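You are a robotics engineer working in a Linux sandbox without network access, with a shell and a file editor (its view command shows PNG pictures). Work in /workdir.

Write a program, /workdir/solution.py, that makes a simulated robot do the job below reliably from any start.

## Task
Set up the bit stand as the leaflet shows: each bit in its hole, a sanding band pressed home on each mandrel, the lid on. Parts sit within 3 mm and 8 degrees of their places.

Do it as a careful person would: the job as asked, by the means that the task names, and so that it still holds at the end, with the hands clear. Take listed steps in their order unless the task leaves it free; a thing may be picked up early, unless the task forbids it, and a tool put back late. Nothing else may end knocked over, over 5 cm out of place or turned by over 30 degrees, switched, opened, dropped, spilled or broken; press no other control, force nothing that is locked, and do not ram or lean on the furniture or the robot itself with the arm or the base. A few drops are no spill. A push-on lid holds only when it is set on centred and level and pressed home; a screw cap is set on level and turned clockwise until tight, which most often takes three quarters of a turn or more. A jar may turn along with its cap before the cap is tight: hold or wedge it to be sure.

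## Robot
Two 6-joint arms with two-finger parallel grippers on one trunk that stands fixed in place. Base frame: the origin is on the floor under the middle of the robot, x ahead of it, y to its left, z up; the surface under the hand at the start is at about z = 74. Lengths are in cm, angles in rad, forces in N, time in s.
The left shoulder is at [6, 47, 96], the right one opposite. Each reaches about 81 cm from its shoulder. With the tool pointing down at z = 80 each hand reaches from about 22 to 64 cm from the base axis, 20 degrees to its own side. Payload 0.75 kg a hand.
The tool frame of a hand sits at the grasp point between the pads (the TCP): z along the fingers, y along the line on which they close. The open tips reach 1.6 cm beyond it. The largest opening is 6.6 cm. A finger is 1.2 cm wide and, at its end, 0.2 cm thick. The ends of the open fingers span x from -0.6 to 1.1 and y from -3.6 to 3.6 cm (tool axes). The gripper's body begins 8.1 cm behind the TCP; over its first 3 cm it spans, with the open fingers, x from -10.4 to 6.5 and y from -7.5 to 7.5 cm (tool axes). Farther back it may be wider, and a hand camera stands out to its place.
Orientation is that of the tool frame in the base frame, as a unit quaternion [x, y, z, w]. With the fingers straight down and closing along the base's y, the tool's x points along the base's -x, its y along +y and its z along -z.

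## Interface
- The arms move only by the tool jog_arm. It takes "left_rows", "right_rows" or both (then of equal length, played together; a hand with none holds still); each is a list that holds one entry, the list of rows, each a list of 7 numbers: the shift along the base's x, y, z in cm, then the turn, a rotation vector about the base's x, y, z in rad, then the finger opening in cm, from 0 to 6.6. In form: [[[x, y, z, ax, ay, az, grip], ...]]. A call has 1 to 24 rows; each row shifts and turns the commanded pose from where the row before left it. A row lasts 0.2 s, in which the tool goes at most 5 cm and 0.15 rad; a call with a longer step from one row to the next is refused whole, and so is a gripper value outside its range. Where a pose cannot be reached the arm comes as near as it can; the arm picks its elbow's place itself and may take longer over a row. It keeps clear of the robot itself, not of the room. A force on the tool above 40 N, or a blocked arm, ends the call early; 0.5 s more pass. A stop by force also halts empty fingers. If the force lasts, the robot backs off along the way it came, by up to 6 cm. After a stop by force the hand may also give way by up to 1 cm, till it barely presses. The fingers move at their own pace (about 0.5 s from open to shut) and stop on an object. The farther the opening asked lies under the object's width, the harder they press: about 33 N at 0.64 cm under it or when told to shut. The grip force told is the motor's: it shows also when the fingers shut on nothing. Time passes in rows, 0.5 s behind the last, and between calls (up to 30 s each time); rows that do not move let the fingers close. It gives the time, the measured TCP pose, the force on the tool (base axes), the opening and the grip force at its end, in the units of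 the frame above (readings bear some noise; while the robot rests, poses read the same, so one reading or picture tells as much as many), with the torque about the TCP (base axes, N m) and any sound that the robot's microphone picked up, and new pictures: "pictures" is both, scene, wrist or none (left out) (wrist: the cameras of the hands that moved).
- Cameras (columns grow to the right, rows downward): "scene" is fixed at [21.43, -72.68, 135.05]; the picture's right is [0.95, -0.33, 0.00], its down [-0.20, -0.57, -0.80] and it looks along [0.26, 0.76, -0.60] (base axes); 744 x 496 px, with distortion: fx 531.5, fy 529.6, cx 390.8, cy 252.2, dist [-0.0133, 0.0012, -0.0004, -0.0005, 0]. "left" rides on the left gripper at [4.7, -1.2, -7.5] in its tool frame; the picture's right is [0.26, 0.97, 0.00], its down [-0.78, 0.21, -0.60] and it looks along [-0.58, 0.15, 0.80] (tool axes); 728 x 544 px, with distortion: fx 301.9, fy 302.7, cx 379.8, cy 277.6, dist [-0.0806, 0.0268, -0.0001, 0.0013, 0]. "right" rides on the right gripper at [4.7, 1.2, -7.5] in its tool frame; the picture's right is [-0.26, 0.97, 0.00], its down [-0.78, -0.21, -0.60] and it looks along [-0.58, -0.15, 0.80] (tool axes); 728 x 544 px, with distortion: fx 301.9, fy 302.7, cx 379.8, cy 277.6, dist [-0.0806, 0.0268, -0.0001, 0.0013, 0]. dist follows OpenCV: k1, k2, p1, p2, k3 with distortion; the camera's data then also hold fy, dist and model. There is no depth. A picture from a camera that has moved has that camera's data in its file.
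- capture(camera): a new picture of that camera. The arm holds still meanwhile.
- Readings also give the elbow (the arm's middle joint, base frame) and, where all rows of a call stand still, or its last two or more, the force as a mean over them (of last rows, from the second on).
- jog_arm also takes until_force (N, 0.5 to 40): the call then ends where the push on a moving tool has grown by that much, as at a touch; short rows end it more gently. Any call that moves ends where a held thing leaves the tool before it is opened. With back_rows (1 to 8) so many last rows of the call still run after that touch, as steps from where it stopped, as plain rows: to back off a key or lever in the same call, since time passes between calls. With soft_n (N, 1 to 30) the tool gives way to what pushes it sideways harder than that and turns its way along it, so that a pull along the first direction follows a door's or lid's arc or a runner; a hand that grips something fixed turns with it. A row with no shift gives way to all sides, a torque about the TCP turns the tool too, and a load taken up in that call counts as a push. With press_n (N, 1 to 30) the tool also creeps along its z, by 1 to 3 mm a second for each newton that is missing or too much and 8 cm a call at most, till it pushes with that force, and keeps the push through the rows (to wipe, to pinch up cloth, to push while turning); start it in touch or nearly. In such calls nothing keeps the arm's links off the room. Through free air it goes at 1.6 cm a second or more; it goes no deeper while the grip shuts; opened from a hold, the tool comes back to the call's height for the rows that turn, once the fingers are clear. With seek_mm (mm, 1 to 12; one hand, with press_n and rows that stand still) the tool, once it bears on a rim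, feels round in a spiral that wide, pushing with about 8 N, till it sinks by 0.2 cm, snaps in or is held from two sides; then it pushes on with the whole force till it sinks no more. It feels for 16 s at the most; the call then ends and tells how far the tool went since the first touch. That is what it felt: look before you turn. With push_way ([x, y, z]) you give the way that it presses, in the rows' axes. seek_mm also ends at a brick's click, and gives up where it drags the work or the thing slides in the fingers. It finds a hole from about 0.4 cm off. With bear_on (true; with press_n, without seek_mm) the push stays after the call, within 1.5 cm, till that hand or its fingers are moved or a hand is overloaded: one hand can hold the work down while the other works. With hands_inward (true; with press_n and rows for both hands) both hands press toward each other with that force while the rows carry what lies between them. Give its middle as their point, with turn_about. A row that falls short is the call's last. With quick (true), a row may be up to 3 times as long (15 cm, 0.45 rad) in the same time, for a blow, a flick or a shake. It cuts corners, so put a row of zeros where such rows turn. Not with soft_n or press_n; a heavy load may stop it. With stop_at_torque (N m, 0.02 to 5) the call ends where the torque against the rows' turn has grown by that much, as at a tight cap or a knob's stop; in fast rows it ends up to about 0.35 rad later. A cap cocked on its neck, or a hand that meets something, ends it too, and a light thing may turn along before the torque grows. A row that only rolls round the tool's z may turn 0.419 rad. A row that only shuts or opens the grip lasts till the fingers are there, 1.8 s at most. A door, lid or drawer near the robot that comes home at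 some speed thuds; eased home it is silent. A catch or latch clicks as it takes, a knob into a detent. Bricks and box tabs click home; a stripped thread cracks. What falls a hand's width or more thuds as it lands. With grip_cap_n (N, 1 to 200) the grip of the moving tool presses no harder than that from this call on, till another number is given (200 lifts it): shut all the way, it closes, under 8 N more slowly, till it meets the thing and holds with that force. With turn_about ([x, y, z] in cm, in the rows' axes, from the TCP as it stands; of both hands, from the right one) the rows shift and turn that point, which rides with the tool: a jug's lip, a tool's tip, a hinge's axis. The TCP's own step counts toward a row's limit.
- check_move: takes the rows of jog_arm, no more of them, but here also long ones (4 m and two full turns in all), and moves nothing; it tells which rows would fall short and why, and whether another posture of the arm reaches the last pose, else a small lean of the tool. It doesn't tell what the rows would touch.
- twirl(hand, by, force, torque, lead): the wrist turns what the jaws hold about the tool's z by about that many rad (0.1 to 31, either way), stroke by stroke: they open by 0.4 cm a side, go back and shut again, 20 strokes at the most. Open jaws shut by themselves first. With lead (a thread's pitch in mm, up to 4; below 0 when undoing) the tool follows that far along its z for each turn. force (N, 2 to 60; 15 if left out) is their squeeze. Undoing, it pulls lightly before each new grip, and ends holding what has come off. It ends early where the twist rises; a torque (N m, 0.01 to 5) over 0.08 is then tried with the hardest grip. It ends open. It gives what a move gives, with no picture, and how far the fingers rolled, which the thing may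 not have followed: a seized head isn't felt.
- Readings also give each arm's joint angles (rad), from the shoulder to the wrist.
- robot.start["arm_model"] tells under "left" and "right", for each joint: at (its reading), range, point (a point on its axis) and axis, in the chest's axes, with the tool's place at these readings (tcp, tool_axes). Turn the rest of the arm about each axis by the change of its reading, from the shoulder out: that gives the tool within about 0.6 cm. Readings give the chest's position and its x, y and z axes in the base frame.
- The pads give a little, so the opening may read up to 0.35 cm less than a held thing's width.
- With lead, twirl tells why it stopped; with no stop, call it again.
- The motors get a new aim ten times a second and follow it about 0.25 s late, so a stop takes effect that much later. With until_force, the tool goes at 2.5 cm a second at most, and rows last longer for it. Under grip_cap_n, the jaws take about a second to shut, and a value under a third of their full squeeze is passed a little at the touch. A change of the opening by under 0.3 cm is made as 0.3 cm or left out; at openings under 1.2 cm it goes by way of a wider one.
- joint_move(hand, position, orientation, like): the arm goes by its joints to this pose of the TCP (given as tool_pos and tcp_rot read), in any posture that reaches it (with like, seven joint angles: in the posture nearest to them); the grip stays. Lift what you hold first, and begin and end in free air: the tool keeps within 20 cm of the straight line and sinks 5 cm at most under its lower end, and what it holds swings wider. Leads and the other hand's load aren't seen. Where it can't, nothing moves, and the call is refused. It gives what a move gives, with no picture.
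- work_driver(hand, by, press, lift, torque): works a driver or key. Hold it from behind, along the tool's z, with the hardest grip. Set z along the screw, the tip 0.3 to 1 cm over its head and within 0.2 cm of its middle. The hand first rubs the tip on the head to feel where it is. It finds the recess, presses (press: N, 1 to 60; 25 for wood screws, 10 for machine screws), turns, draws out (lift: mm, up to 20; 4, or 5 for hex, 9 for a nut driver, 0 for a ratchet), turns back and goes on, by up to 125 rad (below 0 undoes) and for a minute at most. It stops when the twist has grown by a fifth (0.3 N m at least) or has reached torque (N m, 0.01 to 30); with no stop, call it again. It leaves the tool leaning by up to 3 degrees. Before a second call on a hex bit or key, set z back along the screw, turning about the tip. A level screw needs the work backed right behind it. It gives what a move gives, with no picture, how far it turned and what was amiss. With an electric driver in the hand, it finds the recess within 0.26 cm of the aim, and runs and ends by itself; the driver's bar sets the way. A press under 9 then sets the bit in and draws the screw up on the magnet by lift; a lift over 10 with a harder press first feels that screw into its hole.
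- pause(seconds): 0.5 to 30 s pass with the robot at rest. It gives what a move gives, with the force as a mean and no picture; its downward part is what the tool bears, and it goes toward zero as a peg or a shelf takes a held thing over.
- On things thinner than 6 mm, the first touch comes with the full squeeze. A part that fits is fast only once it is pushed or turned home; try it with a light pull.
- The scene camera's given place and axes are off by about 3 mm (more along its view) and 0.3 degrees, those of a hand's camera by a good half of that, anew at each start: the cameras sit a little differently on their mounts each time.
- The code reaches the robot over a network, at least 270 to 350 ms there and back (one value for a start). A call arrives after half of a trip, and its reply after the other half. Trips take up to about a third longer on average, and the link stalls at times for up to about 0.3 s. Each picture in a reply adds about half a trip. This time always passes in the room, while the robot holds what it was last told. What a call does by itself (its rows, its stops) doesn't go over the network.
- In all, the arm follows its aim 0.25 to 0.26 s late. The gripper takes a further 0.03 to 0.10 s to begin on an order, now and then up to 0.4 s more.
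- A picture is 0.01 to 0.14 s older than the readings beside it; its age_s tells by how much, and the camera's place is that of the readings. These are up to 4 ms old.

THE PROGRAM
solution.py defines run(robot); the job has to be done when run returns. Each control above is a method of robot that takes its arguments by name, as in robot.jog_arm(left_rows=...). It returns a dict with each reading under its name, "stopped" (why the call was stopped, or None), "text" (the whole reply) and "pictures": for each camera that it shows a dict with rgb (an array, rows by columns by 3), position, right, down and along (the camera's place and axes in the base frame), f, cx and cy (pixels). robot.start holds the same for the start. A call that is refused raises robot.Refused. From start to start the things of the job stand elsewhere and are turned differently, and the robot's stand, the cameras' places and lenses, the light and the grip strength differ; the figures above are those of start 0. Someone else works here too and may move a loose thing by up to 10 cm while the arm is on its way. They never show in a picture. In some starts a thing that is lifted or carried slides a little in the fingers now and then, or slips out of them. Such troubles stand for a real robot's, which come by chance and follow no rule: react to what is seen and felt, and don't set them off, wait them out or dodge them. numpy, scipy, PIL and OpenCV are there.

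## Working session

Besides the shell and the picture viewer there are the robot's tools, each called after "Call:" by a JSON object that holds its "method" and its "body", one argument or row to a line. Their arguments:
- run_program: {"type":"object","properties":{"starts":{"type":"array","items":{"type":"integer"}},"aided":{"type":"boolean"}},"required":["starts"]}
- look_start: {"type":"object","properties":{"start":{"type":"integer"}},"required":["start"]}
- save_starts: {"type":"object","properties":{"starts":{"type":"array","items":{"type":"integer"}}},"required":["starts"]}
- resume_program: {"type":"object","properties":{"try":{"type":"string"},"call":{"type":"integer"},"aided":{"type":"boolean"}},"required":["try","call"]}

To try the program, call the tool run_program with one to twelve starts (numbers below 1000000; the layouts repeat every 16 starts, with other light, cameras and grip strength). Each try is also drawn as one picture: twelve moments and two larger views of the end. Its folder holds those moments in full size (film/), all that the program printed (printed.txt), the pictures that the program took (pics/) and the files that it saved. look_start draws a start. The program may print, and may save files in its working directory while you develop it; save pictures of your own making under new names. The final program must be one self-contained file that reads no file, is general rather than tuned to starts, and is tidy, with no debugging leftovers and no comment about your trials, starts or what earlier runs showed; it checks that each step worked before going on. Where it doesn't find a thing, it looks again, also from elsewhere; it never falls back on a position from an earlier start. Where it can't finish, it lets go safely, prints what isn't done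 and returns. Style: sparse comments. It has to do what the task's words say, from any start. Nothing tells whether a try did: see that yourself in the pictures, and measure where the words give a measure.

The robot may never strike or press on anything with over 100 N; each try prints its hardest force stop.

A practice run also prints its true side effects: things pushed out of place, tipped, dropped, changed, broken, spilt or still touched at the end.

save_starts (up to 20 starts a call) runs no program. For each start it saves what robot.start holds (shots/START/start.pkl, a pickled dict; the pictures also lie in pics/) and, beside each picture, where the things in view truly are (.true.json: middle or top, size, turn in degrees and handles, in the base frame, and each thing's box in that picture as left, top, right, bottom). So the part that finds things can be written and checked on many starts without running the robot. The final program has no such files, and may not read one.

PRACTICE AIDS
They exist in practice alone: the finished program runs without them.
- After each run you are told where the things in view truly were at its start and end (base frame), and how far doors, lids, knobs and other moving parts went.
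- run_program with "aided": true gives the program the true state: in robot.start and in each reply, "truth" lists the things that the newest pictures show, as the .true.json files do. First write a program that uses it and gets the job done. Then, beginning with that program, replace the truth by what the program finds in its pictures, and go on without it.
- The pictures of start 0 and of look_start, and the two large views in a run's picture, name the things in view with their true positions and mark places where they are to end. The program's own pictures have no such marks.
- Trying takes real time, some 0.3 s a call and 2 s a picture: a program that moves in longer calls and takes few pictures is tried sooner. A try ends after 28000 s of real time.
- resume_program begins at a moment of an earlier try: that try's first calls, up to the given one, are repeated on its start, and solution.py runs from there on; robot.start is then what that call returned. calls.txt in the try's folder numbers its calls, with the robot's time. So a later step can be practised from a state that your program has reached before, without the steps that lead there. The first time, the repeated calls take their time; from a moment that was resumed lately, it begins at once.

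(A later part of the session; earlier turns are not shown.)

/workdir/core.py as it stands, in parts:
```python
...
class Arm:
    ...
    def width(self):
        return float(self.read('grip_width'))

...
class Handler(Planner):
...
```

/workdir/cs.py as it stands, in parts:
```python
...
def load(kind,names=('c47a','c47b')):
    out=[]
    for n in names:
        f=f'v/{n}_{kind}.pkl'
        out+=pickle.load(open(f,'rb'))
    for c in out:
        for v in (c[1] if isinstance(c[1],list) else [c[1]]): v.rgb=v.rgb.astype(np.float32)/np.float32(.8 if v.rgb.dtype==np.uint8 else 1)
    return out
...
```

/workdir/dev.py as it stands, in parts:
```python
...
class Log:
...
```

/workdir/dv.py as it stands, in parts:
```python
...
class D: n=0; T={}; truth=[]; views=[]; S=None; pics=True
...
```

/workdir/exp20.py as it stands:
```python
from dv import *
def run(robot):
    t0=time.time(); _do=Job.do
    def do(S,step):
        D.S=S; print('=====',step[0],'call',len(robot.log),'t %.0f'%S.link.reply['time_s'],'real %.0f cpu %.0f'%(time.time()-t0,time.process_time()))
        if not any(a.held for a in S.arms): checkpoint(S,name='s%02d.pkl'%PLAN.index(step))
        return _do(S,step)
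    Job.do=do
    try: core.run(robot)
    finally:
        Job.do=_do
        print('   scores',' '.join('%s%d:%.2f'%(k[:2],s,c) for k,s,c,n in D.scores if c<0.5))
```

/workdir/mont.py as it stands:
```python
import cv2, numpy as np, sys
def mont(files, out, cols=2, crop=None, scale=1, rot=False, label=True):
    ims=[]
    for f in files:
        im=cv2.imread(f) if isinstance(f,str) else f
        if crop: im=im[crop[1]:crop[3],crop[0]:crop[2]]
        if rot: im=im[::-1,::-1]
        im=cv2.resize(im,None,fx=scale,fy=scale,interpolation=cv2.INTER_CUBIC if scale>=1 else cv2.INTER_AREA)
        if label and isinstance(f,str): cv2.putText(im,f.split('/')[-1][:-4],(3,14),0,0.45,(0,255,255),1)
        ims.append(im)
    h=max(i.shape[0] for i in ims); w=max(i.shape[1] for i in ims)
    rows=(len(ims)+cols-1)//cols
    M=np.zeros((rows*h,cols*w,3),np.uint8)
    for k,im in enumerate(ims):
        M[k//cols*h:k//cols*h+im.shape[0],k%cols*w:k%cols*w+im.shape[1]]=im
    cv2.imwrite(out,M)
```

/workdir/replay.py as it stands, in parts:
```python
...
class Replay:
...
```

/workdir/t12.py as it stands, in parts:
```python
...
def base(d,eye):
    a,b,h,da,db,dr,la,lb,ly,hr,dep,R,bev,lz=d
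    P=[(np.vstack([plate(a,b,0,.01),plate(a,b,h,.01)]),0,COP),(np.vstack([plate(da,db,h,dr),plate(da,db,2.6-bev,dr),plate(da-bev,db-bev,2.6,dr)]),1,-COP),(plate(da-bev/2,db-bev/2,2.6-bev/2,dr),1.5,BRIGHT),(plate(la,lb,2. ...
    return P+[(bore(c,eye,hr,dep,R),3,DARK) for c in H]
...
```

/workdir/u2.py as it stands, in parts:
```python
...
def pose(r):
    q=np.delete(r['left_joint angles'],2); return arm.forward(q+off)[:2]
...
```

```bash
cd /workdir; cat > u4.py <<'E'
import pickle,sys,numpy as np
L=pickle.load(open(f'runs/{sys.argv[1]}/log.pkl','rb'))
last=None
for i,(n,k,r,_) in enumerate(L):
    if not (k.get('pictures') or i==0): continue
    T=r.get('truth',[]); B=[t for t in T if 'board' in t['name'] and t['centre'][1]>0]; C=[t for t in T if sys.argv[2] in t['name']]
    if not B or not C: continue
    s=str((B[0]['centre'],B[0]['yaw'],C[0]['centre'],C[0]['tilt'],C[0]['yaw'],C[0]['size']))
    if s!=last: print(i,s)
    last=s
E
python u4.py 052_start26 carbide; ls runs/052_start26/pics | grep png | sort -n | awk -F_ '$1>2085' | tr '\n' ' '; python -c "
import json; print(json.dumps(json.load(open('shots/0/pics/000_scene.true.json')))[:1800])" 2>/dev/null || ls shots/0 shots/0/pics
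```

```text
0 ([50.3, 27.4, 75.2], -89.0, [48.1, 32.7, 77.0], 0, -89.0, [0.7, 0.7, 4.1])
111 ([50.2, 27.4, 75.2], -89.0, [48.1, 32.8, 77.0], 0, -89.0, [0.7, 0.7, 4.1])
340 ([50.4, 27.2, 75.2], -89.0, [48.3, 32.6, 77.0], 0, -89.0, [0.7, 0.7, 4.1])
495 ([50.5, 27.2, 75.2], -89.0, [48.4, 32.5, 77.0], 0, -89.0, [0.7, 0.7, 4.1])
1797 ([50.6, 27.2, 75.2], -89.0, [48.4, 32.5, 77.0], 0, -89.0, [0.7, 0.7, 4.1])
2035 ([52.6, 30.4, 75.2], -57.0, [47.9, 33.6, 77.0], 1, -62.0, [0.7, 0.7, 4.1])
2090 ([51.9, 36.8, 76.3], 7.0, [47.2, 34.0, 78.7], 7, 2.0, [0.7, 0.7, 4.1])
2099 ([50.9, 37.6, 75.2], 12.0, [46.3, 34.4, 77.0], 0, 7.0, [0.7, 0.7, 4.1])
2138 ([51.5, 37.9, 75.2], 14.0, [47.0, 34.6, 77.0], 2, 19.0, [0.7, 0.7, 4.1])
2175 ([52.2, 38.5, 75.2], 21.0, [48.1, 34.6, 77.0], 0, 16.0, [0.7, 0.7, 4.1])
2209 ([50.0, 39.3, 76.6], 46.0, [47.7, 34.4, 79.0], 13, 41.0, [0.7, 0.7, 4.1])
2231 ([48.8, 40.0, 75.2], 55.0, [47.6, 34.5, 77.0], 0, 50.0, [0.7, 0.7, 4.1])
2261 ([50.0, 39.8, 75.2], 32.0, [46.9, 35.1, 77.0], 1, 37.0, [0.7, 0.7, 4.1])
2271 ([50.0, 39.8, 75.2], 32.0, [46.9, 35.1, 77.0], 1, 27.0, [0.7, 0.7, 4.1])
2317 ([50.5, 38.9, 75.2], 29.0, [47.0, 34.5, 77.0], 1, 34.0, [0.7, 0.7, 4.1])
2347 ([51.5, 36.6, 75.2], -4.0, [46.5, 35.4, 79.4], 2, 2.0, [0.7, 0.7, 4.1])
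2095_left.png 2110_left.png 2118_left.png 2120_left.png 2123_right.png 2124_left.png 2127_left.png 2129_left.png 2131_left.png 2132_left.png 2134_left.png 2137_left.png 2149_left.png 2165_left.png 2174_left.png 2176_left.png 2178_right.png 2181_left.png 2193_left.png 2212_left.png 2214_left.png 2216_right.png 2219_left.png 2231_left.png 2251_left.png 2253_left.png 2255_right.png 2257_left.png 2268_left.png 2286_left.png 2306_left.png 2308_left.png 2310_right.png 2312_left.png 2324_left.png 2338_left.png 2346_left.png 2348_left.png 2350_right.png 2352_right.png 2353_left.png 2355_left.png 2358_left.png 2360_left.png 2372_left.png 2393_left.png 2395_left.png 2397_right.png 2399_left.png 2410_left.png 2425_left.png {"time_s": 0.0, "things": [{"name": "bit stand base", "centre": [51.6, 4.8, 75.3], "size": [16.0, 9.2, 2.6], "yaw": 120.0, "tilt": 0, "foot_top_z": [74.0, 76.6], "box": [363, 218, 457, 278]}, {"name": "ceramic flame bit", "centre": [51.1, 24.9, 77.1], "size": [0.6, 0.6, 4.2], "yaw": -92.0, "tilt": 0, "foot_top_z": [75.0, 79.2], "box": [373, 180, 375, 192]}, {"name": "carbide barrel bit", "centre": [47.3, 32.2, 77.0], "size": [0.7, 0.7, 4.1], "yaw": -92.0, "tilt": 0, "foot_top_z": [75.0, 79.1], "box": [347, 167, 351, 179]}, {"name": "silicone polisher bit", "centre": [46.9, 21.5, 77.2], "size": [0.9, 0.9, 4.3], "yaw": -92.0, "tilt": 2, "foot_top_z": [75.0, 79.3], "box": [358, 190, 363, 203]}, {"name": "nylon brush bit", "centre": [51.1, 28.5, 77.1], "size": [1.0, 1.0, 4.2], "yaw": -92.0, "tilt": 2, "foot_top_z": [75.0, 79.3], "box": [367, 172, 372, 184]}, {"name": "band mandrel", "centre": [47.2, 28.6, 77.0], "size": [0.8, 0.8, 4.0], "yaw": -92.0, "tilt": 0, "foot_top_z": [75.0, 79.0], "box": [351, 175, 355, 187]}, {"name": "band mandrel", "centre": [47.1, 25.0, 77.0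], "size": [0.8, 0.8, 4.0], "yaw": -92.0, "tilt": 0, "foot_top_z": [75.0, 79.0], "box": [355, 183, 358, 194]}, {"name": "band mandrel", "centre": [51.3, 32.1, 77.0], "size": [0.8, 0.8, 4.0], "yaw": -92.0, "tilt": 0, "foot_top_z": [75.0, 79.0], "box": [364, 166, 368, 177]}, {"name": "band mandrel", "centre": [50.9, 21.3, 77.0], "size": [0.8, 0.8, 4.0], "yaw": -92.0, "tilt": 0, "foot_top_z": [75.0, 79.0], "box": [377, 189, 381, 200]}, {"name": "bit stand lid", "centre": [49.9, -31.1, 77.7], "size": [15.1, 8.3, 5.8], "yaw": -84.0, "tilt": 0, "foot_top_z": [74.8, 80.6], "box": [437, 328, 547, 442]}, {"name": "brown sanding band", "centre": [47.4, -9.2, 74.4], "size": [0.8, 0.8, 1.3], "yaw": -19.0, "tilt": 90, "fo
```

```bash
cd /workdir; cat > u5.py <<'E'
import pickle,sys,numpy as np,cv2
from mont import mont
L=pickle.load(open(f'runs/{sys.argv[1]}/log.pkl','rb'))
ims=[]
for c in map(int,sys.argv[3:]):
    while not L[c][1].get('pictures'): c-=1
    im=L[c][2]['pictures'][sys.argv[2]]['rgb'][::-1,::-1,::-1].copy()
    im=cv2.resize(im[250:500,200:500],None,fx=1.5,fy=1.5,interpolation=cv2.INTER_CUBIC)
    cv2.putText(im,str(c),(3,14),0,0.5,(0,255,255),1); ims.append(im)
mont(ims,'v/a.png',3)
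E
python u5.py 052_start26 left 2027 2080 2090 2123 2161 2199
```

```text
(no output)
```

View /workdir/v/a.png

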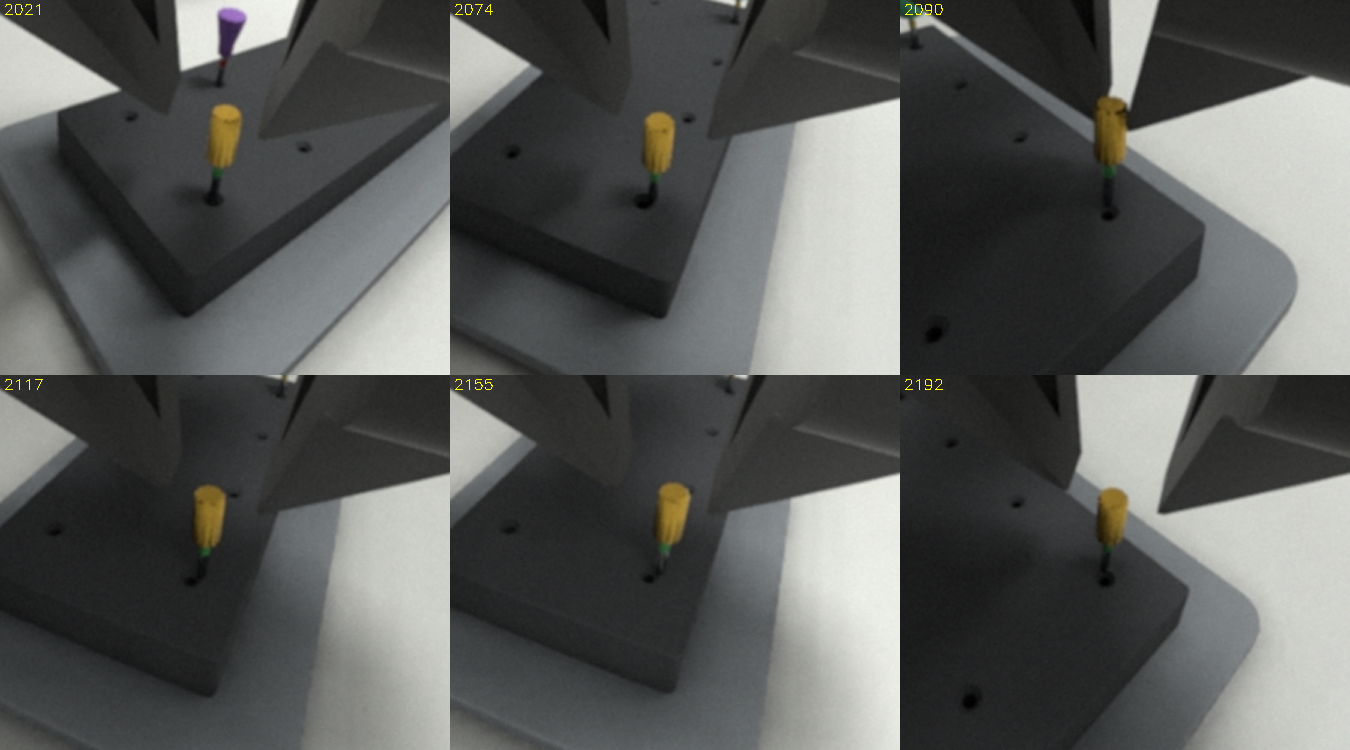

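```bash
cd /workdir; awk '/===== yellow/{f=1} f' runs/052_start16/out.txt | sed 's/array//g; s/  */ /g' | cut -c1-190 | head -90
```

```text
===== yellow call 639 t 1048 real 454 cpu 18
 trace yellow band 0.17 0.07 axis [0. 0. 1.] mid [ 55.85 -18.17 74.63] None [([56.0, -18.5, 74.4], 90, 22.0)] #57
 trace yellow band 0.98 0.15 axis [-0.37 0.93 0. ] mid [ 55.96 -18.19 74.41] None [([56.0, -18.5, 74.4], 90, 22.0)] #58
 chose yellow band right staged tilt 0.36 open 1.9 at [ 56.19 -18.77 74.41] call 642
 trace yellow band 0.46 -0.65 axis [0. 0. 1.] mid [ 56.05 -18.39 74.63] None [([56.0, -18.5, 74.4], 90, 22.0)] #59
 trace yellow band 1.00 0.17 axis [-0.37 0.93 0. ] mid [ 56.01 -18.23 74.41] None [([56.0, -18.5, 74.4], 90, 22.0)] #60
 trace yellow band 1.00 0.17 axis [-0.37 0.93 0. ] mid [ 56. -18.23 74.41] None [([56.0, -18.5, 74.4], 90, 22.0)] #61
 align yellow band 1.00 [ 0.18 -0.87 1.39] #62
 trace yellow band 1.00 0.02 axis [-0.37 0.93 0. ] mid [ 56.01 -18.23 74.41] None [([56.0, -18.5, 74.4], 90, 22.0)] #63
 sink True [-0.76 -0.41 0.38] push -0.6 calls 12
 trace yellow band 1.00 -0.07 axis [-0.38 0.93 0. ] mid [ 56. -18.17 74.41] None [([56.0, -18.5, 74.4], 90, 22.0)] #64
 sink False [ 1.72 0.26 11.35] push 6.0 calls 5
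 trace yellow band 0.98 0.09 axis [-0.38 0.92 0. ] mid [ 56.06 -18.32 74.41] None [([56.0, -18.5, 74.4], 90, 22.0)] #65
 grip 0 {'grip_cap_n': 24} 0.74 26.1
 lift 2.2 [-0.46 0.62 22.41]
 sink False [ 0.17 -0.86 10.31] push 6.2 calls 8
 grip 1.8 {} 1.83 0.0
 lift 3.0 [ 0.58 1.26 27.55]
 trace yellow band 0.27 -0.18 axis [0. 0. 1.] mid [ 44.36 -15.88 74.63] None [([44.4, -16.1, 74.4], 90, -86.0)] #66
 trace yellow band 1.00 0.29 axis [1. 0.05 0. ] mid [ 44.38 -15.96 74.41] None [([44.4, -16.1, 74.4], 90, -86.0)] #67
 chose yellow band right direct tilt 0.72 open 1.9 at [ 43.75 -15.99 74.41] call 694
 trace yellow band 0.46 0.76 axis [0. 0. 1.] mid [ 44.13 -16.04 74.63] None [([44.4, -16.1, 74.4], 90, -86.0)] #68
 trace yellow band 1.00 0.14 axis [1. 0.06 0. ] mid [ 44.4 -16.03 74.41] None [([44.4, -16.1, 74.4], 90, -86.0)] #69
 trace yellow band 1.00 0.15 axis [1. 0.06 0. ] mid [ 44.4 -16.03 74.41] None [([44.4, -16.1, 74.4], 90, -86.0)] #70
 align yellow band 1.00 [-1.1 0.11 0.98] #71
 trace yellow band 1.00 0.01 axis [1. 0.06 0. ] mid [ 44.4 -16.03 74.41] None [([44.4, -16.1, 74.4], 90, -86.0)] #72
 sink True [0.55 0.99 0.16] push 0.3 calls 10
 trace yellow band 1.00 -0.14 axis [1. 0.06 0. ] mid [ 44.43 -16.04 74.41] None [([44.4, -16.1, 74.4], 90, -86.0)] #73
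 sink False [ 1.49 0.81 11.26] push 8.4 calls 6
 trace yellow band 1.00 0.14 axis [1. 0.07 0. ] mid [ 44.22 -16.03 74.41] None [([44.4, -16.1, 74.4], 90, -86.0)] #74
 lift 1.9 [-0.42 0.71 18.89]
 sink False [-0.62 -0.5 10.13] push 6.6 calls 8
 trace yellow band 1.00 0.12 axis [1. 0.07 0. ] mid [ 44.22 -16.02 74.41] None [([44.4, -16.1, 74.4], 90, -86.0)] #75
 grip 0 {'grip_cap_n': 24} 0.74 25.7
 lift 2.2 [-0.16 0.86 22.08]
 refine mandrel 0.88 axis [-0.02 0.01 1. ] t [-1.72 1.7 1. ] #76
 shown mandrel True left #76
 refine yellow band 0.71 axis [-0.31 -0.12 0.94] t [-0.14 -0.03 1.97] ('R', ([ 0.48, -0. , -0.88]), 'w', 0.74, 'true', [([50.3, 2.2, 81.4], 2)]) #77
 refine mandrel 0.64 axis [-0.03 0.01 1. ] t [-1.71 1.69 1. ] #78
Trying again: the yellow band has turned in the fingers.
 lift 4.0 [-0.84 -1.61 39.13]
===== yellow call 764 t 1256 real 538 cpu 21
 refine mandrel 0.86 axis [-0.03 0.02 1. ] t [-1.72 1.7 1. ] #79
 shown mandrel True left #79
 refine yellow band 0.80 axis [ 0.06 -0.04 1. ] t [-0.2 -0.1 1.77] ('R', ([ 0.47, 0.07, -0.88]), 'w', 0.7, 'true', [([51.2, 2.1, 82.4], 21)]) #80
 refine mandrel 0.81 axis [-0.01 0.01 1. ] t [-1.71 1.7 1. ] #81
 lift 1.3 [ 0.55 -0.49 10.74]
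 sink True [ 0.09 0.78 -1.41] push 1.3 calls 16
 refine yellow band 0.83 axis [-0.02 -0.03 1. ] t [-0.2 -0.11 1.78] ('R', ([ 0.46, 0.07, -0.89]), 'w', 0.7, 'true', [([50.9, 2.3, 80.8], 21)]) #82
 refine mandrel 0.75 axis [-0.01 0.01 1. ] t [-1.71 1.7 1. ] #83
 sink False [-0.29 -0.36 5.68] push 3.5 calls 26
 lift 2.7 [ 0.2 0.34 27.66]
 lift 0.7 [ 4.33 2.01 11.06]
 sink True [-0.65 0.84 0.25] push 1.7 calls 24
 refine yellow band 0.82 axis [-0.04 -0.04 1. ] t [-0.2 -0.11 1.77] ('R', ([ 0.46, 0.07, -0.89]), 'w', 0.7, 'true', [([50.8, 2.3, 81.0], 20)]) #84
 refine mandrel 0.66 axis [-0.02 -0.01 1. ] t [-1.7 1.68 1. ] #85
 lift 1.5 [ 2.62 -0.68 15.94]
 lift 0.7 [ 5.43 4.7 20.14]
 sink True [-1.21 -0.09 -0.08] push 1.9 calls 26
 refine yellow band 0.84 axis [-0.05 -0.05 1. ] t [-0.2 -0.11 1.78] ('R', ([ 0.46, 0.07, -0.89]), 'w', 0.7, 'true', [([50.7, 2.1, 81.0], 19)]) #86
 refine mandrel 0.74 axis [-0.02 -0.02 1. ] t [-1.7 1.68 1. ] #87
 lift 1.5 [ 3.54 0.71 16.74]
 lift 0.7 [1.91 2.78 9.51]
 sink True [ 0.54 -0.62 -0.22] push -0.2 calls 17
 refine yellow band 0.81 axis [-0.03 -0.03 1. ] t [-0.2 -0.11 1.78] ('R', ([ 0.46, 0.07, -0.89]), 'w', 0.7, 'true', [([50.9, 2.1, 81.0], 20)]) #88
 refine mandrel 0.73 axis [-0.02 -0.01 1. ] t [-1.7 1.68 1. ] #89
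 sink False [-0.89 0.74 5.45] push 4.4 calls 32
 lift 2.7 [ 1.91 0.21 28.07]
 lift 0.7 [ 5.02 4.13 16.57]
 sink True [-0.69 0.26 0.26] push 2.1 calls 24
 refine yellow band 0.83 axis [-0.03 -0.04 1. ] t [-0.2 -0.11 1.78] ('R', ([ 0.46, 0.07, -0.89]), 'w', 0.7, 'true', [([50.8, 2.2, 81.0], 19)]) #90
 refine mandrel 0.75 axis [-0.02 -0.02 1. ] t [-1.69 1.68 1. ] #91
 lift 1.5 [ 1.57 1.49 13.8 ]
 lift 0.7 [1.53 2.42 7.14]
 sink True [-0.22 -1.6 -3.61] push -0.9 calls 11
 refine yellow band 0.83 axis [-0.02 -0.02 1. ] t [-0.22 -0.11 1.81] ('R', ([ 0.46, 0.07, -0.88]), 'w', 0.7, 'true', [([50.8, 2.0, 80.6], 21)]) #92
 refine mandrel 0.76 axis [-0.02 -0.02 1. ] t [-1.7 1.68 1. ] #93
 sink False [0.36 0.04 5.02] push 4.3 calls 32
 lift 2.7 [ 0.44 0.37 25.02]
 lift 0.7 [ 2.81 3.82 12.66]
 sink True [ 0.6 -0.15 0.32] push -1.0 calls 19
 refine yellow band 0.82 axis [-0.04 -0.03 1. ] t [-0.22 -0.11 1.81] ('R', ([ 0.46, 0.07, -0.89]), 'w', 0.7, 'true', [([50.9, 2.2, 81.1], 20)]) #94
 refine mandrel 0.76 axis [0. 0. 1.] t [-1.7 1.7 1. ] #95
 sink False [-0.51 -1.81 4.97] push 4.5 calls 29
 lift 2.7 [-0.3 -0.97 25.25]
Trying again: the yellow band does not go onto its mandrel.
 lift 4.0 [ 0.82 1.07 38.57]
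===== yellow call 1168 t 1736 real 787 cpu 25
 refine mandrel 0.85 axis [-0. -0.02 1. ] t [-1.69 1.69 1. ] #96
 shown mandrel True left #96
```

```bash
cd /workdir; python -c "
from mont import mont
import glob
mont([glob.glob('runs/052_start16/d%03d_*'%k)[0] for k in (77,80,82,88)],'v/a.png',2,scale=0.85)
"; awk '/===== yellow call 1168/{f=1} f' runs/052_start16/out.txt | grep -E "refine yellow|=====|Trying|grip" | sed 's/array//g; s/  */ /g' | cut -c1-170 | tail -32
```

```text
 refine yellow band 0.76 axis [-0.03 -0.02 1. ] t [-0.3 -0.12 1.8 ] ('R', ([ 0.45, 0.09, -0.89]), 'w', 0.7, 'true', [([50.9, 2.0, 80.5], 21)]) #134
 refine yellow band 0.76 axis [-0.05 -0.05 1. ] t [-0.3 -0.12 1.81] ('R', ([ 0.45, 0.09, -0.89]), 'w', 0.7, 'true', [([50.8, 2.2, 80.8], 19)]) #136
 refine yellow band 0.77 axis [-0.04 -0.04 1. ] t [-0.29 -0.12 1.81] ('R', ([ 0.45, 0.09, -0.89]), 'w', 0.7, 'true', [([50.9, 2.2, 80.8], 21)]) #138
 refine yellow band 0.76 axis [-0.04 -0.04 1. ] t [-0.3 -0.12 1.82] ('R', ([ 0.45, 0.09, -0.89]), 'w', 0.7, 'true', [([50.8, 2.2, 80.8], 20)]) #140
 refine yellow band 0.77 axis [-0.03 -0.04 1. ] t [-0.3 -0.13 1.83] ('R', ([ 0.44, 0.1 , -0.89]), 'w', 0.7, 'true', [([50.8, 2.1, 80.7], 21)]) #142
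Trying again: the two cameras do not agree about the yellow band.
===== yellow call 2205 t 3086 real 2034 cpu 70
 refine yellow band 0.70 axis [-0.01 0.02 1. ] t [-0.37 -0.13 1.9 ] ('R', ([ 0.45, 0.09, -0.89]), 'w', 0.7, 'true', [([51.4, 2.2, 82.9], 23)]) #144
 refine yellow band 0.71 axis [-0. 0.02 1. ] t [-0.35 -0.13 1.85] ('R', ([ 0.45, 0.09, -0.89]), 'w', 0.7, 'true', [([50.9, 2.2, 81.0], 23)]) #146
Trying again: the two cameras do not agree about the yellow band.
===== yellow call 2242 t 3178 real 2094 cpu 72
 refine yellow band 0.71 axis [-0.01 0. 1. ] t [-0.37 -0.12 1.84] ('R', ([ 0.45, 0.09, -0.89]), 'w', 0.7, 'true', [([51.7, 2.4, 82.8], 23)]) #148
 refine yellow band 0.70 axis [0. 0.02 1. ] t [-0.37 -0.12 1.83] ('R', ([ 0.45, 0.09, -0.89]), 'w', 0.7, 'true', [([50.9, 2.1, 80.9], 23)]) #150
Trying again: the two cameras do not agree about the yellow band.
===== yellow call 2270 t 3252 real 2143 cpu 74
 refine yellow band 0.74 axis [0. 0.01 1. ] t [-0.37 -0.11 1.79] ('R', ([ 0.45, 0.09, -0.89]), 'w', 0.7, 'true', [([51.7, 2.3, 82.9], 23)]) #152
 refine yellow band 0.74 axis [0.01 0.01 1. ] t [-0.38 -0.12 1.79] ('R', ([ 0.46, 0.09, -0.88]), 'w', 0.7, 'true', [([51.1, 2.2, 80.7], 23)]) #154
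 refine yellow band 0.74 axis [-0.03 -0.03 1. ] t [-0.37 -0.12 1.79] ('R', ([ 0.46, 0.1 , -0.88]), 'w', 0.7, 'true', [([51.1, 2.3, 80.8], 21)]) #156
 refine yellow band 0.73 axis [-0.04 -0.04 1. ] t [-0.37 -0.12 1.78] ('R', ([ 0.46, 0.1 , -0.88]), 'w', 0.7, 'true', [([51.1, 2.3, 80.9], 20)]) #158
 refine yellow band 0.74 axis [-0.04 -0.04 1. ] t [-0.38 -0.12 1.8 ] ('R', ([ 0.45, 0.1 , -0.89]), 'w', 0.7, 'true', [([51.0, 2.1, 80.9], 20)]) #160
 refine yellow band 0.74 axis [-0.04 -0.04 1. ] t [-0.38 -0.12 1.81] ('R', ([ 0.45, 0.09, -0.89]), 'w', 0.7, 'true', [([51.0, 2.2, 80.8], 20)]) #162
 refine yellow band 0.70 axis [-0.05 -0.04 1. ] t [-0.41 -0.11 1.85] ('R', ([ 0.46, 0.09, -0.88]), 'w', 0.7, 'true', [([50.9, 2.3, 80.6], 19)]) #164
 refine yellow band 0.69 axis [-0.05 -0.05 1. ] t [-0.42 -0.11 1.86] ('R', ([ 0.46, 0.09, -0.89]), 'w', 0.7, 'true', [([50.9, 2.3, 80.8], 19)]) #166
 refine yellow band 0.69 axis [-0.05 -0.04 1. ] t [-0.42 -0.11 1.87] ('R', ([ 0.46, 0.09, -0.88]), 'w', 0.7, 'true', [([51.0, 2.2, 80.8], 19)]) #168
 refine yellow band 0.70 axis [-0.04 -0.04 1. ] t [-0.41 -0.11 1.86] ('R', ([ 0.46, 0.09, -0.89]), 'w', 0.7, 'true', [([50.9, 2.2, 80.8], 19)]) #170
 refine yellow band 0.69 axis [-0.03 -0.04 1. ] t [-0.41 -0.11 1.86] ('R', ([ 0.45, 0.09, -0.89]), 'w', 0.7, 'true', [([50.9, 2.2, 80.7], 20)]) #172
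 refine yellow band 0.70 axis [-0.05 -0.05 1. ] t [-0.42 -0.11 1.87] ('R', ([ 0.45, 0.1 , -0.89]), 'w', 0.7, 'true', [([50.9, 2.2, 80.8], 19)]) #174
 refine yellow band 0.70 axis [-0.04 -0.03 1. ] t [-0.42 -0.11 1.87] ('R', ([ 0.46, 0.1 , -0.88]), 'w', 0.7, 'true', [([50.9, 2.1, 80.7], 20)]) #176
Trying again: the yellow band does not go onto its mandrel.
===== yellow call 2906 t 4152 real 2796 cpu 83
 refine yellow band 0.66 axis [0. 0. 1.] t [-0.45 -0.12 1.88] ('R', ([ 0.45, 0.1 , -0.89]), 'w', 0.7, 'true', [([51.6, 2.4, 83.3], 22)]) #179
Trying again: the two cameras do not agree about the yellow band.
```

View /workdir/v/a.png

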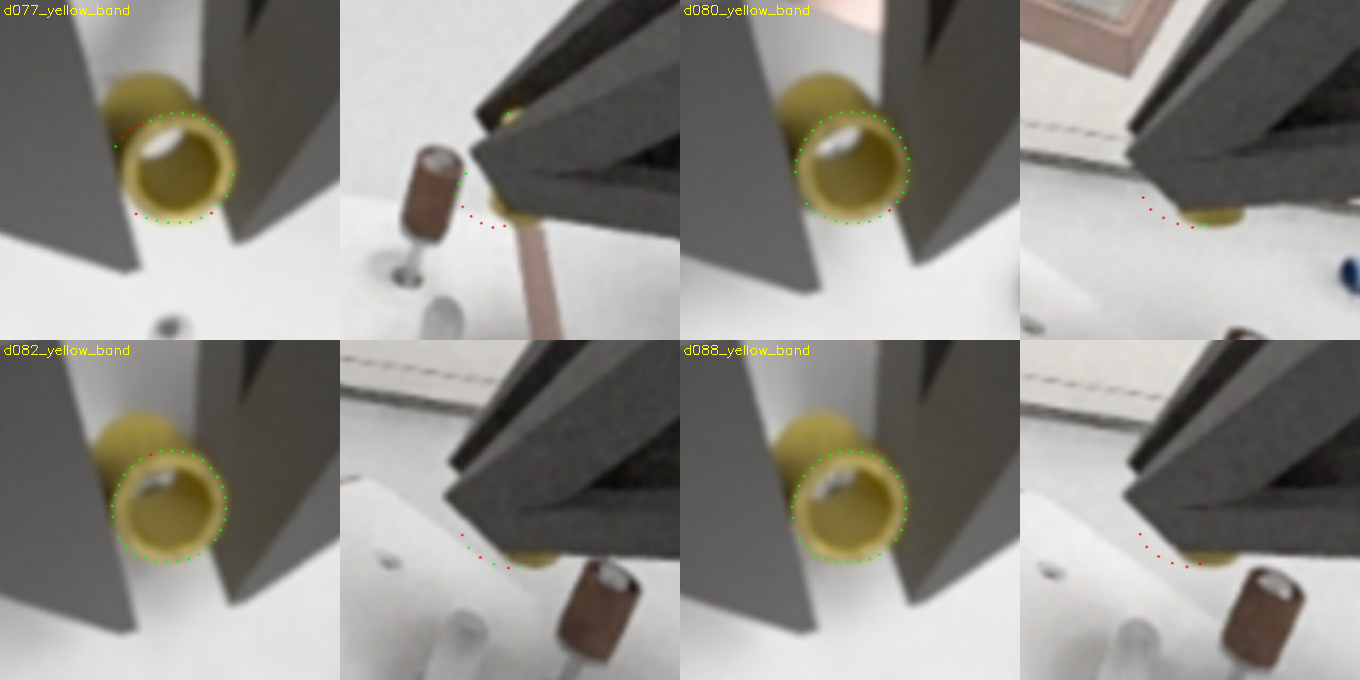

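```bash
cd /workdir; tail -12 runs/052_start16/out.txt | cut -c1-200; cat replay.py; cat cs.py | head -40; cat dbg.py; cat ed.py; cat build.py; cat pick.py
```

```text
   lift 1.5 [ 2.16  3.53 16.58]
   sink False [-0.1  -0.61  7.21] push 4.2 calls 32
   lift 2.7 [ 0.3   0.81 27.35]
Trying again: the yellow band does not go onto its mandrel.
===== yellow call 2906 t 4152 real 2796 cpu 83
   refine mandrel 0.91 axis [ 0.   -0.01  1.  ] t [-1.69  1.7   1.  ]  #178
   shown mandrel True left #178
   refine yellow band 0.66 axis [0. 0. 1.] t [-0.45 -0.12  1.88] ('R', array([ 0.45,  0.1 , -0.89]), 'w', 0.7, 'true', [([51.6, 2.4, 83.3], 22)]) #179
Trying again: the two cameras do not agree about the yellow band.
Stopping: the two cameras do not agree about the yellow band.
Not done: yellow, pink, blue, flame, carbide, polisher, brush, lid.
   scores 
import sys,os,pickle,importlib,traceback,glob
sys.path.append('/workdir')
from dev import Log
class End(Exception): pass
class Replay:
    Refused=type('Refused',(Exception,),{})
    def __init__(s,run):
        s.L=pickle.load(open(sorted(glob.glob(f'/workdir/runs/*{run}*'))[-1]+'/log.pkl','rb')); s.start=s.L[0][2]; s.k=0
    def __getattr__(s,n):
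        def f(**kw):
            s.k+=1
            if s.k>=len(s.L): raise End('log ends')
            if set(kw)!=set(s.L[s.k][1]): raise End(f'diverged at {s.k}: {set(kw)} vs {set(s.L[s.k][1])}')
            return s.L[s.k][2]
        return f
def replay(run,fn):
    r=Log(Replay(run)); os.makedirs('/workdir/runs/zz_replay',exist_ok=True); os.chdir('/workdir/runs/zz_replay')
    for f in glob.glob('*'): os.remove(f)
    try: fn(r)
    except End as e: print(e)
    finally: os.chdir('/workdir')
if __name__=='__main__': replay(sys.argv[1],importlib.import_module(sys.argv[2]).run)
from dv import *
from mont import mont
import pickle,io,contextlib
D.pics=False
def load(kind,names=('c47a','c47b')):
    out=[]
    for n in names:
        f=f'v/{n}_{kind}.pkl'
        out+=pickle.load(open(f,'rb'))
    for c in out:
        for v in (c[1] if isinstance(c[1],list) else [c[1]]): v.rgb=v.rgb.astype(np.float32)/np.float32(.8 if v.rgb.dtype==np.uint8 else 1)
    return out
quiet=lambda: contextlib.redirect_stdout(io.StringIO())
import cv2, numpy as np
def draw(view,items,box=None,s=3,gamma=0.7,edges=False,rot=False):
    """items: list of (shape,V)"""
    h,w=view.hidden.shape
    P=[view.outline(sh,V,3.0) for sh,V in items]
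    if box is None: box=(0,0,w,h)
    elif np.isscalar(box):
        c=np.mean([view.pix(V).mean(0) for sh,V in items],0); c=np.rint(np.clip(c,-999,1999)); box=[int(v) for v in (c[0]-box,c[1]-box,c[0]+box,c[1]+box)]
    x0,y0,x1,y1=box
    M=np.array([[s,0,-x0*s+(s-1)/2],[0,s,-y0*s+(s-1)/2]],float)
    im=cv2.warpAffine((255*np.clip(view.rgb/255,0,1)**gamma).astype(np.uint8)[:,:,::-1],M,(int((x1-x0)*s),int((y1-y0)*s)),flags=cv2.INTER_CUBIC)
    for i,j,t,p,n,wv in P:
        if not len(p): continue
        sh,c=view.edges(p,n,wv,2)
        for q,a,b,nn in zip(p,sh,c,n):
            cv2.circle(im,tuple(np.rint((M@[*q,1])*8).astype(int).tolist()),7,(0,255,0) if b>0.3 and abs(a)<0.8 else (0,0,255),-1,cv2.LINE_AA,3)
    return im[::-1,::-1].copy() if rot else im
def sub(f,*pairs):
    f=f if '/' in f or '.' in f else __import__('glob').glob(f'/workdir/src/{f}_*.py')[0]
    s=open(f).read()
    for a,b in pairs:
        assert s.count(a)==1,(f,a,s.count(a))
        s=s.replace(a,b)
    open(f,'w').write(s)
def between(f,a,b,new):
    f=f if '/' in f or '.' in f else __import__('glob').glob(f'/workdir/src/{f}_*.py')[0]
    s=open(f).read(); i=s.index(a); j=s.index(b,i) if b else len(s)
    open(f,'w').write(s[:i]+new+s[j:])
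import glob,sys
files=sorted(glob.glob('/workdir/src/[a-z]_*.py'))
open('/workdir/core.py','w').write(''.join(open(f).read() for f in files).rstrip()+'\n')
def exp(s): return 'exp20'
```

```bash
cd /workdir; awk '/===== pink/{f=1} f' runs/052_start30/out.txt | grep -E "refine pink|=====|Trying|grip|chose|sink False" | sed 's/array//g; s/  */ /g' | cut -c1-170 | head -75
```

```text
===== pink call 1144 t 1776 real 764 cpu 27
 chose pink band right direct tilt 0.78 open 1.9 at [ 38.36 -14.83 74.41] call 1147
 sink False [ 0.67 3.02 10.29] push 5.7 calls 7
 sink False [0.12 0.71 9.9 ] push 6.7 calls 9
 grip 0 {'grip_cap_n': 24} 0.74 22.4
 refine pink band 0.92 axis [0.01 0.02 1. ] t [-0.14 -0.01 1.84] ('R', ([ 0.7 , 0.02, -0.72]), 'w', 0.72, 'true', [([50.6, 2.3, 81.8], 178)]) #129
 refine pink band 0.94 axis [0.01 0.03 1. ] t [-0.14 -0. 1.83] ('R', ([ 0.7 , 0.01, -0.72]), 'w', 0.72, 'true', [([50.2, 2.4, 80.9], 178)]) #131
 grip 1.82 {} 1.82 0.1
 refine pink band 0.97 axis [-0.02 0. 1. ] t [-0.03 0.13 2.69] #133
 sink False [1.02 1.9 5.46] push 3.2 calls 13
 chose pink band right staged tilt 0.76 open 2.0 at [49.61 2.46 79. ] call 1294
 grip 0 {'grip_cap_n': 24} 0.74 22.8
 sink False [ 0.94 1.71 11.92] push 4.7 calls 7
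 grip 1.84 {} 1.76 0.0
 chose pink band left direct tilt 0.84 open 1.9 at [33.34 8.11 74.41] call 1353
Trying again: the pink band is not where it was.
===== pink call 1370 t 2134 real 919 cpu 35
 chose pink band left direct tilt 0.84 open 1.9 at [33.47 8.02 74.41] call 1372
Trying again: the pink band is not where it was.
===== pink call 1390 t 2178 real 936 cpu 37
 chose pink band left direct tilt 0.84 open 1.9 at [33.37 8.07 74.41] call 1392
 sink False [ 0.78 -0.87 9.25] push 7.3 calls 8
 grip 0 {'grip_cap_n': 24} 0.74 23.1
 refine pink band 0.51 axis [ 0.09 -0.04 0.99] t [-0.05 0.1 1.74] ('R', ([ 0.67, -0.09, -0.73]), 'w', 0.74, 'true', [([50.1, 3.1, 81.7], 2)]) #155
 refine pink band 0.53 axis [0.02 0.02 1. ] t [-0.05 0.11 1.73] ('R', ([ 0.69, -0.12, -0.72]), 'w', 0.74, 'true', [([50.4, 2.7, 80.7], 6)]) #157
 sink False [ 1.27 -0.6 5.9 ] push 4.2 calls 29
 refine pink band 0.57 axis [0.06 0.01 1. ] t [-0.1 0.12 1.83] ('R', ([ 0.7 , -0.16, -0.69]), 'w', 0.74, 'true', [([50.2, 2.7, 80.8], 7)]) #159
 refine pink band 0.57 axis [0. 0.01 1. ] t [-0.06 0.12 1.76] ('R', ([ 0.71, -0.17, -0.68]), 'w', 0.74, 'true', [([50.1, 2.8, 80.6], 12)]) #161
 sink False [-0.19 -0.17 6.14] push 5.7 calls 30
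 refine pink band 0.56 axis [-0. 0.04 1. ] t [-0.08 0.12 1.8 ] ('R', ([ 0.71, -0.18, -0.69]), 'w', 0.74, 'true', [([50.1, 2.9, 80.8], 13)]) #163
 refine pink band 0.57 axis [-0.01 0.03 1. ] t [-0.04 0.12 1.71] ('R', ([ 0.7 , -0.19, -0.69]), 'w', 0.74, 'true', [([50.3, 2.7, 80.8], 13)]) #165
 sink False [ 0.48 -0.59 2.72] push 5.5 calls 27
 refine pink band 0.56 axis [-0.02 0.04 1. ] t [-0.04 0.12 1.72] ('R', ([ 0.7 , -0.19, -0.69]), 'w', 0.74, 'true', [([50.2, 2.7, 80.7], 14)]) #167
 sink False [0.28 0.4 6.56] push 5.5 calls 28
Trying again: the pink band does not go onto its mandrel.
===== pink call 1715 t 2594 real 1566 cpu 75
 refine pink band 0.61 axis [ 0.01 -0.03 1. ] t [-0.07 0.12 1.74] ('R', ([ 0.7 , -0.2 , -0.69]), 'w', 0.74, 'true', [([50.4, 3.0, 81.8], 12)]) #170
 refine pink band 0.62 axis [ 0. -0.01 1. ] t [-0.06 0.12 1.72] ('R', ([ 0.69, -0.2 , -0.7 ]), 'w', 0.74, 'true', [([50.1, 2.8, 80.8], 12)]) #172
 sink False [0.28 0.75 6.57] push 5.2 calls 26
 refine pink band 0.64 axis [-0. 0.01 1. ] t [-0.06 0.12 1.72] ('R', ([ 0.68, -0.2 , -0.7 ]), 'w', 0.74, 'true', [([50.3, 2.8, 80.8], 13)]) #174
 sink False [-0.45 1.03 6.32] push 4.6 calls 29
 refine pink band 0.64 axis [-0.01 0.01 1. ] t [-0.06 0.12 1.71] ('R', ([ 0.69, -0.21, -0.69]), 'w', 0.74, 'true', [([50.2, 2.8, 80.7], 14)]) #176
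 sink False [-0. -1.08 2.5 ] push 5.2 calls 32
 refine pink band 0.64 axis [-0.03 0.03 1. ] t [-0.06 0.12 1.72] ('R', ([ 0.69, -0.2 , -0.7 ]), 'w', 0.74, 'true', [([50.2, 2.9, 80.8], 14)]) #178
 sink False [ 1.25 -0.49 6.82] push 3.8 calls 29
Trying again: the pink band does not go onto its mandrel.
===== pink call 1939 t 2958 real 1878 cpu 80
 refine pink band 0.59 axis [-0.01 -0.04 1. ] t [-0.09 0.12 1.75] ('R', ([ 0.7 , -0.2 , -0.68]), 'w', 0.74, 'true', [([50.3, 3.1, 81.9], 12)]) #181
 refine pink band 0.60 axis [-0.01 0.01 1. ] t [-0.06 0.11 1.69] ('R', ([ 0.7 , -0.2 , -0.68]), 'w', 0.74, 'true', [([50.3, 3.0, 80.7], 14)]) #183
 sink False [-0.68 -0.81 2.34] push 4.7 calls 31
 refine pink band 0.62 axis [-0.02 0.04 1. ] t [-0.05 0.11 1.67] ('R', ([ 0.7 , -0.2 , -0.69]), 'w', 0.74, 'true', [([50.1, 3.0, 80.6], 15)]) #185
 sink False [ 0.01 -0.72 1.97] push 4.9 calls 29
 refine pink band 0.58 axis [-0.04 0.03 1. ] t [-0.04 0.11 1.67] ('R', ([ 0.7 , -0.19, -0.69]), 'w', 0.74, 'true', []) #187
 sink False [-0.22 0.1 2.38] push 5.7 calls 31
 refine pink band 0.52 axis [-0.03 0.01 1. ] t [-0.05 0.11 1.66] ('R', ([ 0.71, -0.19, -0.68]), 'w', 0.74, 'true', []) #189
 sink False [-0.09 0.25 5.58] push 3.1 calls 28
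Trying again: the pink band does not go onto its mandrel.
===== pink call 2202 t 3357 real 2181 cpu 85
 refine pink band 0.53 axis [ 0. -0.06 1. ] t [-0.1 0.11 1.74] ('R', ([ 0.73, -0.19, -0.65]), 'w', 0.74, 'true', []) #192
 refine pink band 0.54 axis [-0. -0.05 1. ] t [-0.08 0.11 1.7 ] ('R', ([ 0.78, -0.19, -0.59]), 'w', 0.74, 'true', []) #194
 sink False [-0.69 0.57 5.62] push 4.9 calls 27
 refine pink band 0.55 axis [-0.12 -0.04 0.99] t [-0.05 0.08 1.63] ('R', ([ 0.82, -0.08, -0.57]), 'w', 0.74, 'true', []) #196
 refine pink band 0.58 axis [ 0. -0.04 1. ] t [-0.03 0.09 1.6 ] ('R', ([ 0.84, -0.09, -0.54]), 'w', 0.74, 'true', []) #198
 sink False [ 0.44 -0.18 3.15] push 5.3 calls 33
 refine pink band 0.58 axis [-0.07 -0.13 0.99] t [-0.3 -0.01 1.6 ] ('R', ([ 0.88, -0.01, -0.47]), 'w', 0.74, 'true', []) #200
 refine pink band 0.56 axis [-0. -0.01 1. ] t [-0.32 -0.01 1.64] ('R', ([ 0.88, -0.01, -0.47]), 'w', 0.74, 'true', []) #202
 sink False [-0.62 -0.74 16.03] push 6.9 calls 22
 refine pink band 0.54 axis [-0. -0.03 1. ] t [-0.29 -0.01 1.58] ('R', ([ 0.9 , -0.02, -0.44]), 'w', 0.74, 'true', []) #204
 sink False [-0.61 -0.65 17.29] push 6.5 calls 19
Trying again: the pink band does not go onto its mandrel.
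===== pink call 2485 t 3781 real 2515 cpu 90
 sink False [ 0.46 -0.57 9.22] push 7.2 calls 9
 grip 1.82 {} 1.57 0.1
 chose pink band left direct tilt 0.90 open 1.9 at [37.14 28.45 74.41] call 2506
 sink False [ 0.07 -0.07 10. ] push 4.7 calls 5
```

```bash
cd /workdir; python -c "
from mont import mont
import glob
mont([glob.glob('runs/052_start30/d%03d_*'%k)[0] for k in (155,157,161,167)],'v/a.png',2,scale=0.85)
"; awk '/===== pink call 1370/{f=1} f' runs/052_start30/out.txt | sed 's/array//g; s/  */ /g' | cut -c1-170 | head -32; cat > u6.py <<'E'
import sys,pickle,copy,io,contextlib,os
from replay import *
import dv
from dv import *
D.pics=False
run=sys.argv[1]; cases=[]
_mh=dv._mh
def mh(arm,views):
    th=arm.held; vs=[copy.copy(v) for v in views]
    for v in vs: v.arm=None; v.__dict__.pop('tints',None); v.rgb=np.uint8(np.clip(v.rgb*.8+.5,0,255))
    before=(th.t,th.R); r=_mh(arm,views)
    S=D.S
    cases.append(dict(views=vs,kind=th.kind,colour=th.colour,before=before,taken=arm.taken,after=(th.t,th.R),score=r,pose=arm.pose(),truth=D.truth,base=S.base.pose(),call=len(S.link.robot.log),w=arm.width(),run=run,side=arm.side,n=D.n+1))
    return r
Handler.measure_hold=staticmethod(mh)
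import exp20
with contextlib.redirect_stdout(io.StringIO()):
    r=Log(Replay(run)); os.makedirs('/workdir/runs/zz_'+run,exist_ok=True); os.chdir('/workdir/runs/zz_'+run)
    try: exp20.run(r)
    except End as e: print(e,file=sys.stderr)
print(run,len(r.log),len(cases))
pickle.dump(cases,open(f'/workdir/v/hold_{run}.pkl','wb'))
os.system('rm -r /workdir/runs/zz_'+run)
E
(for s in 16 17 19 20 26; do OMP_NUM_THREADS=1 python u6.py 052_start$s; done) > v/h1.txt 2>&1 &
(for s in 30 27 28 31 25; do OMP_NUM_THREADS=1 python u6.py 052_start$s; done) > v/h2.txt 2>&1 &
sleep 1
```

```text
===== pink call 1370 t 2134 real 919 cpu 35
 trace pink band 0.32 -0.07 axis [0. 0. 1.] mid [33.5 8.69 74.63] None [([33.9, 8.7, 74.4], 90, -177.0)] #143
 trace pink band 0.89 -0.03 axis [-0.04 1. 0. ] mid [33.45 8.65 74.41] None [([33.9, 8.7, 74.4], 90, -177.0)] #144
 chose pink band left direct tilt 0.84 open 1.9 at [33.47 8.02 74.41] call 1372
Trying again: the pink band is not where it was.
 lift 4.0 [ 1.39 0.2 40.08]
===== pink call 1390 t 2178 real 936 cpu 37
 trace pink band 0.50 0.09 axis [0. 0. 1.] mid [33.2 8.68 74.63] None [([33.9, 8.7, 74.4], 90, -177.0)] #145
 trace pink band 1.00 -0.07 axis [-0.04 1. 0. ] mid [33.34 8.69 74.41] None [([33.9, 8.7, 74.4], 90, -177.0)] #146
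 chose pink band left direct tilt 0.84 open 1.9 at [33.37 8.07 74.41] call 1392
 trace pink band 0.58 1.24 axis [0. 0. 1.] mid [33.21 9.06 74.63] None [([33.9, 8.7, 74.4], 90, -177.0)] #147
 trace pink band 0.94 -0.24 axis [-0.05 1. 0. ] mid [33.31 8.72 74.41] None [([33.9, 8.7, 74.4], 90, -177.0)] #148
 trace pink band 0.96 -0.24 axis [-0.05 1. 0. ] mid [33.31 8.72 74.41] None [([33.9, 8.7, 74.4], 90, -177.0)] #149
 align pink band 0.97 [ 0.31 -1.86 -1.34] #150
 trace pink band 0.97 -0.03 axis [-0.05 1. 0. ] mid [33.31 8.72 74.41] None [([33.9, 8.7, 74.4], 90, -177.0)] #151
 lift 0.7 [-1.56 1.69 6.45]
 sink True [-0.58 -1.22 0.24] push -0.5 calls 10
 trace pink band 0.99 0.04 axis [-0.06 1. 0. ] mid [33.25 8.81 74.41] None [([33.9, 8.7, 74.4], 90, -177.0)] #152
 sink False [ 0.78 -0.87 9.25] push 7.3 calls 8
 trace pink band 0.92 -0.07 axis [-0.06 1. 0. ] mid [33.24 8.74 74.41] None [([33.9, 8.7, 74.4], 90, -177.0)] #153
 grip 0 {'grip_cap_n': 24} 0.74 23.1
 lift 2.2 [ 1.6 -1.16 23.07]
 refine mandrel 0.78 axis [0.03 0.02 1. ] t [1.68 1.69 1.01] #154
 shown mandrel True right #154
 refine pink band 0.51 axis [ 0.09 -0.04 0.99] t [-0.05 0.1 1.74] ('R', ([ 0.67, -0.09, -0.73]), 'w', 0.74, 'true', [([50.1, 3.1, 81.7], 2)]) #155
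 refine mandrel 0.74 axis [0. 0.03 1. ] t [1.7 1.68 1. ] #156
 lift 2.0 [ 0.71 -1.6 21.19]
 sink True [ 0.35 -0.45 -0.78] push 0.0 calls 9
 refine pink band 0.53 axis [0.02 0.02 1. ] t [-0.05 0.11 1.73] ('R', ([ 0.69, -0.12, -0.72]), 'w', 0.74, 'true', [([50.4, 2.7, 80.7], 6)]) #157
 refine mandrel 0.71 axis [-0. 0.02 1. ] t [1.7 1.69 1. ] #158
 sink False [ 1.27 -0.6 5.9 ] push 4.2 calls 29
 lift 2.7 [ 2.93 1.88 25.59]
```

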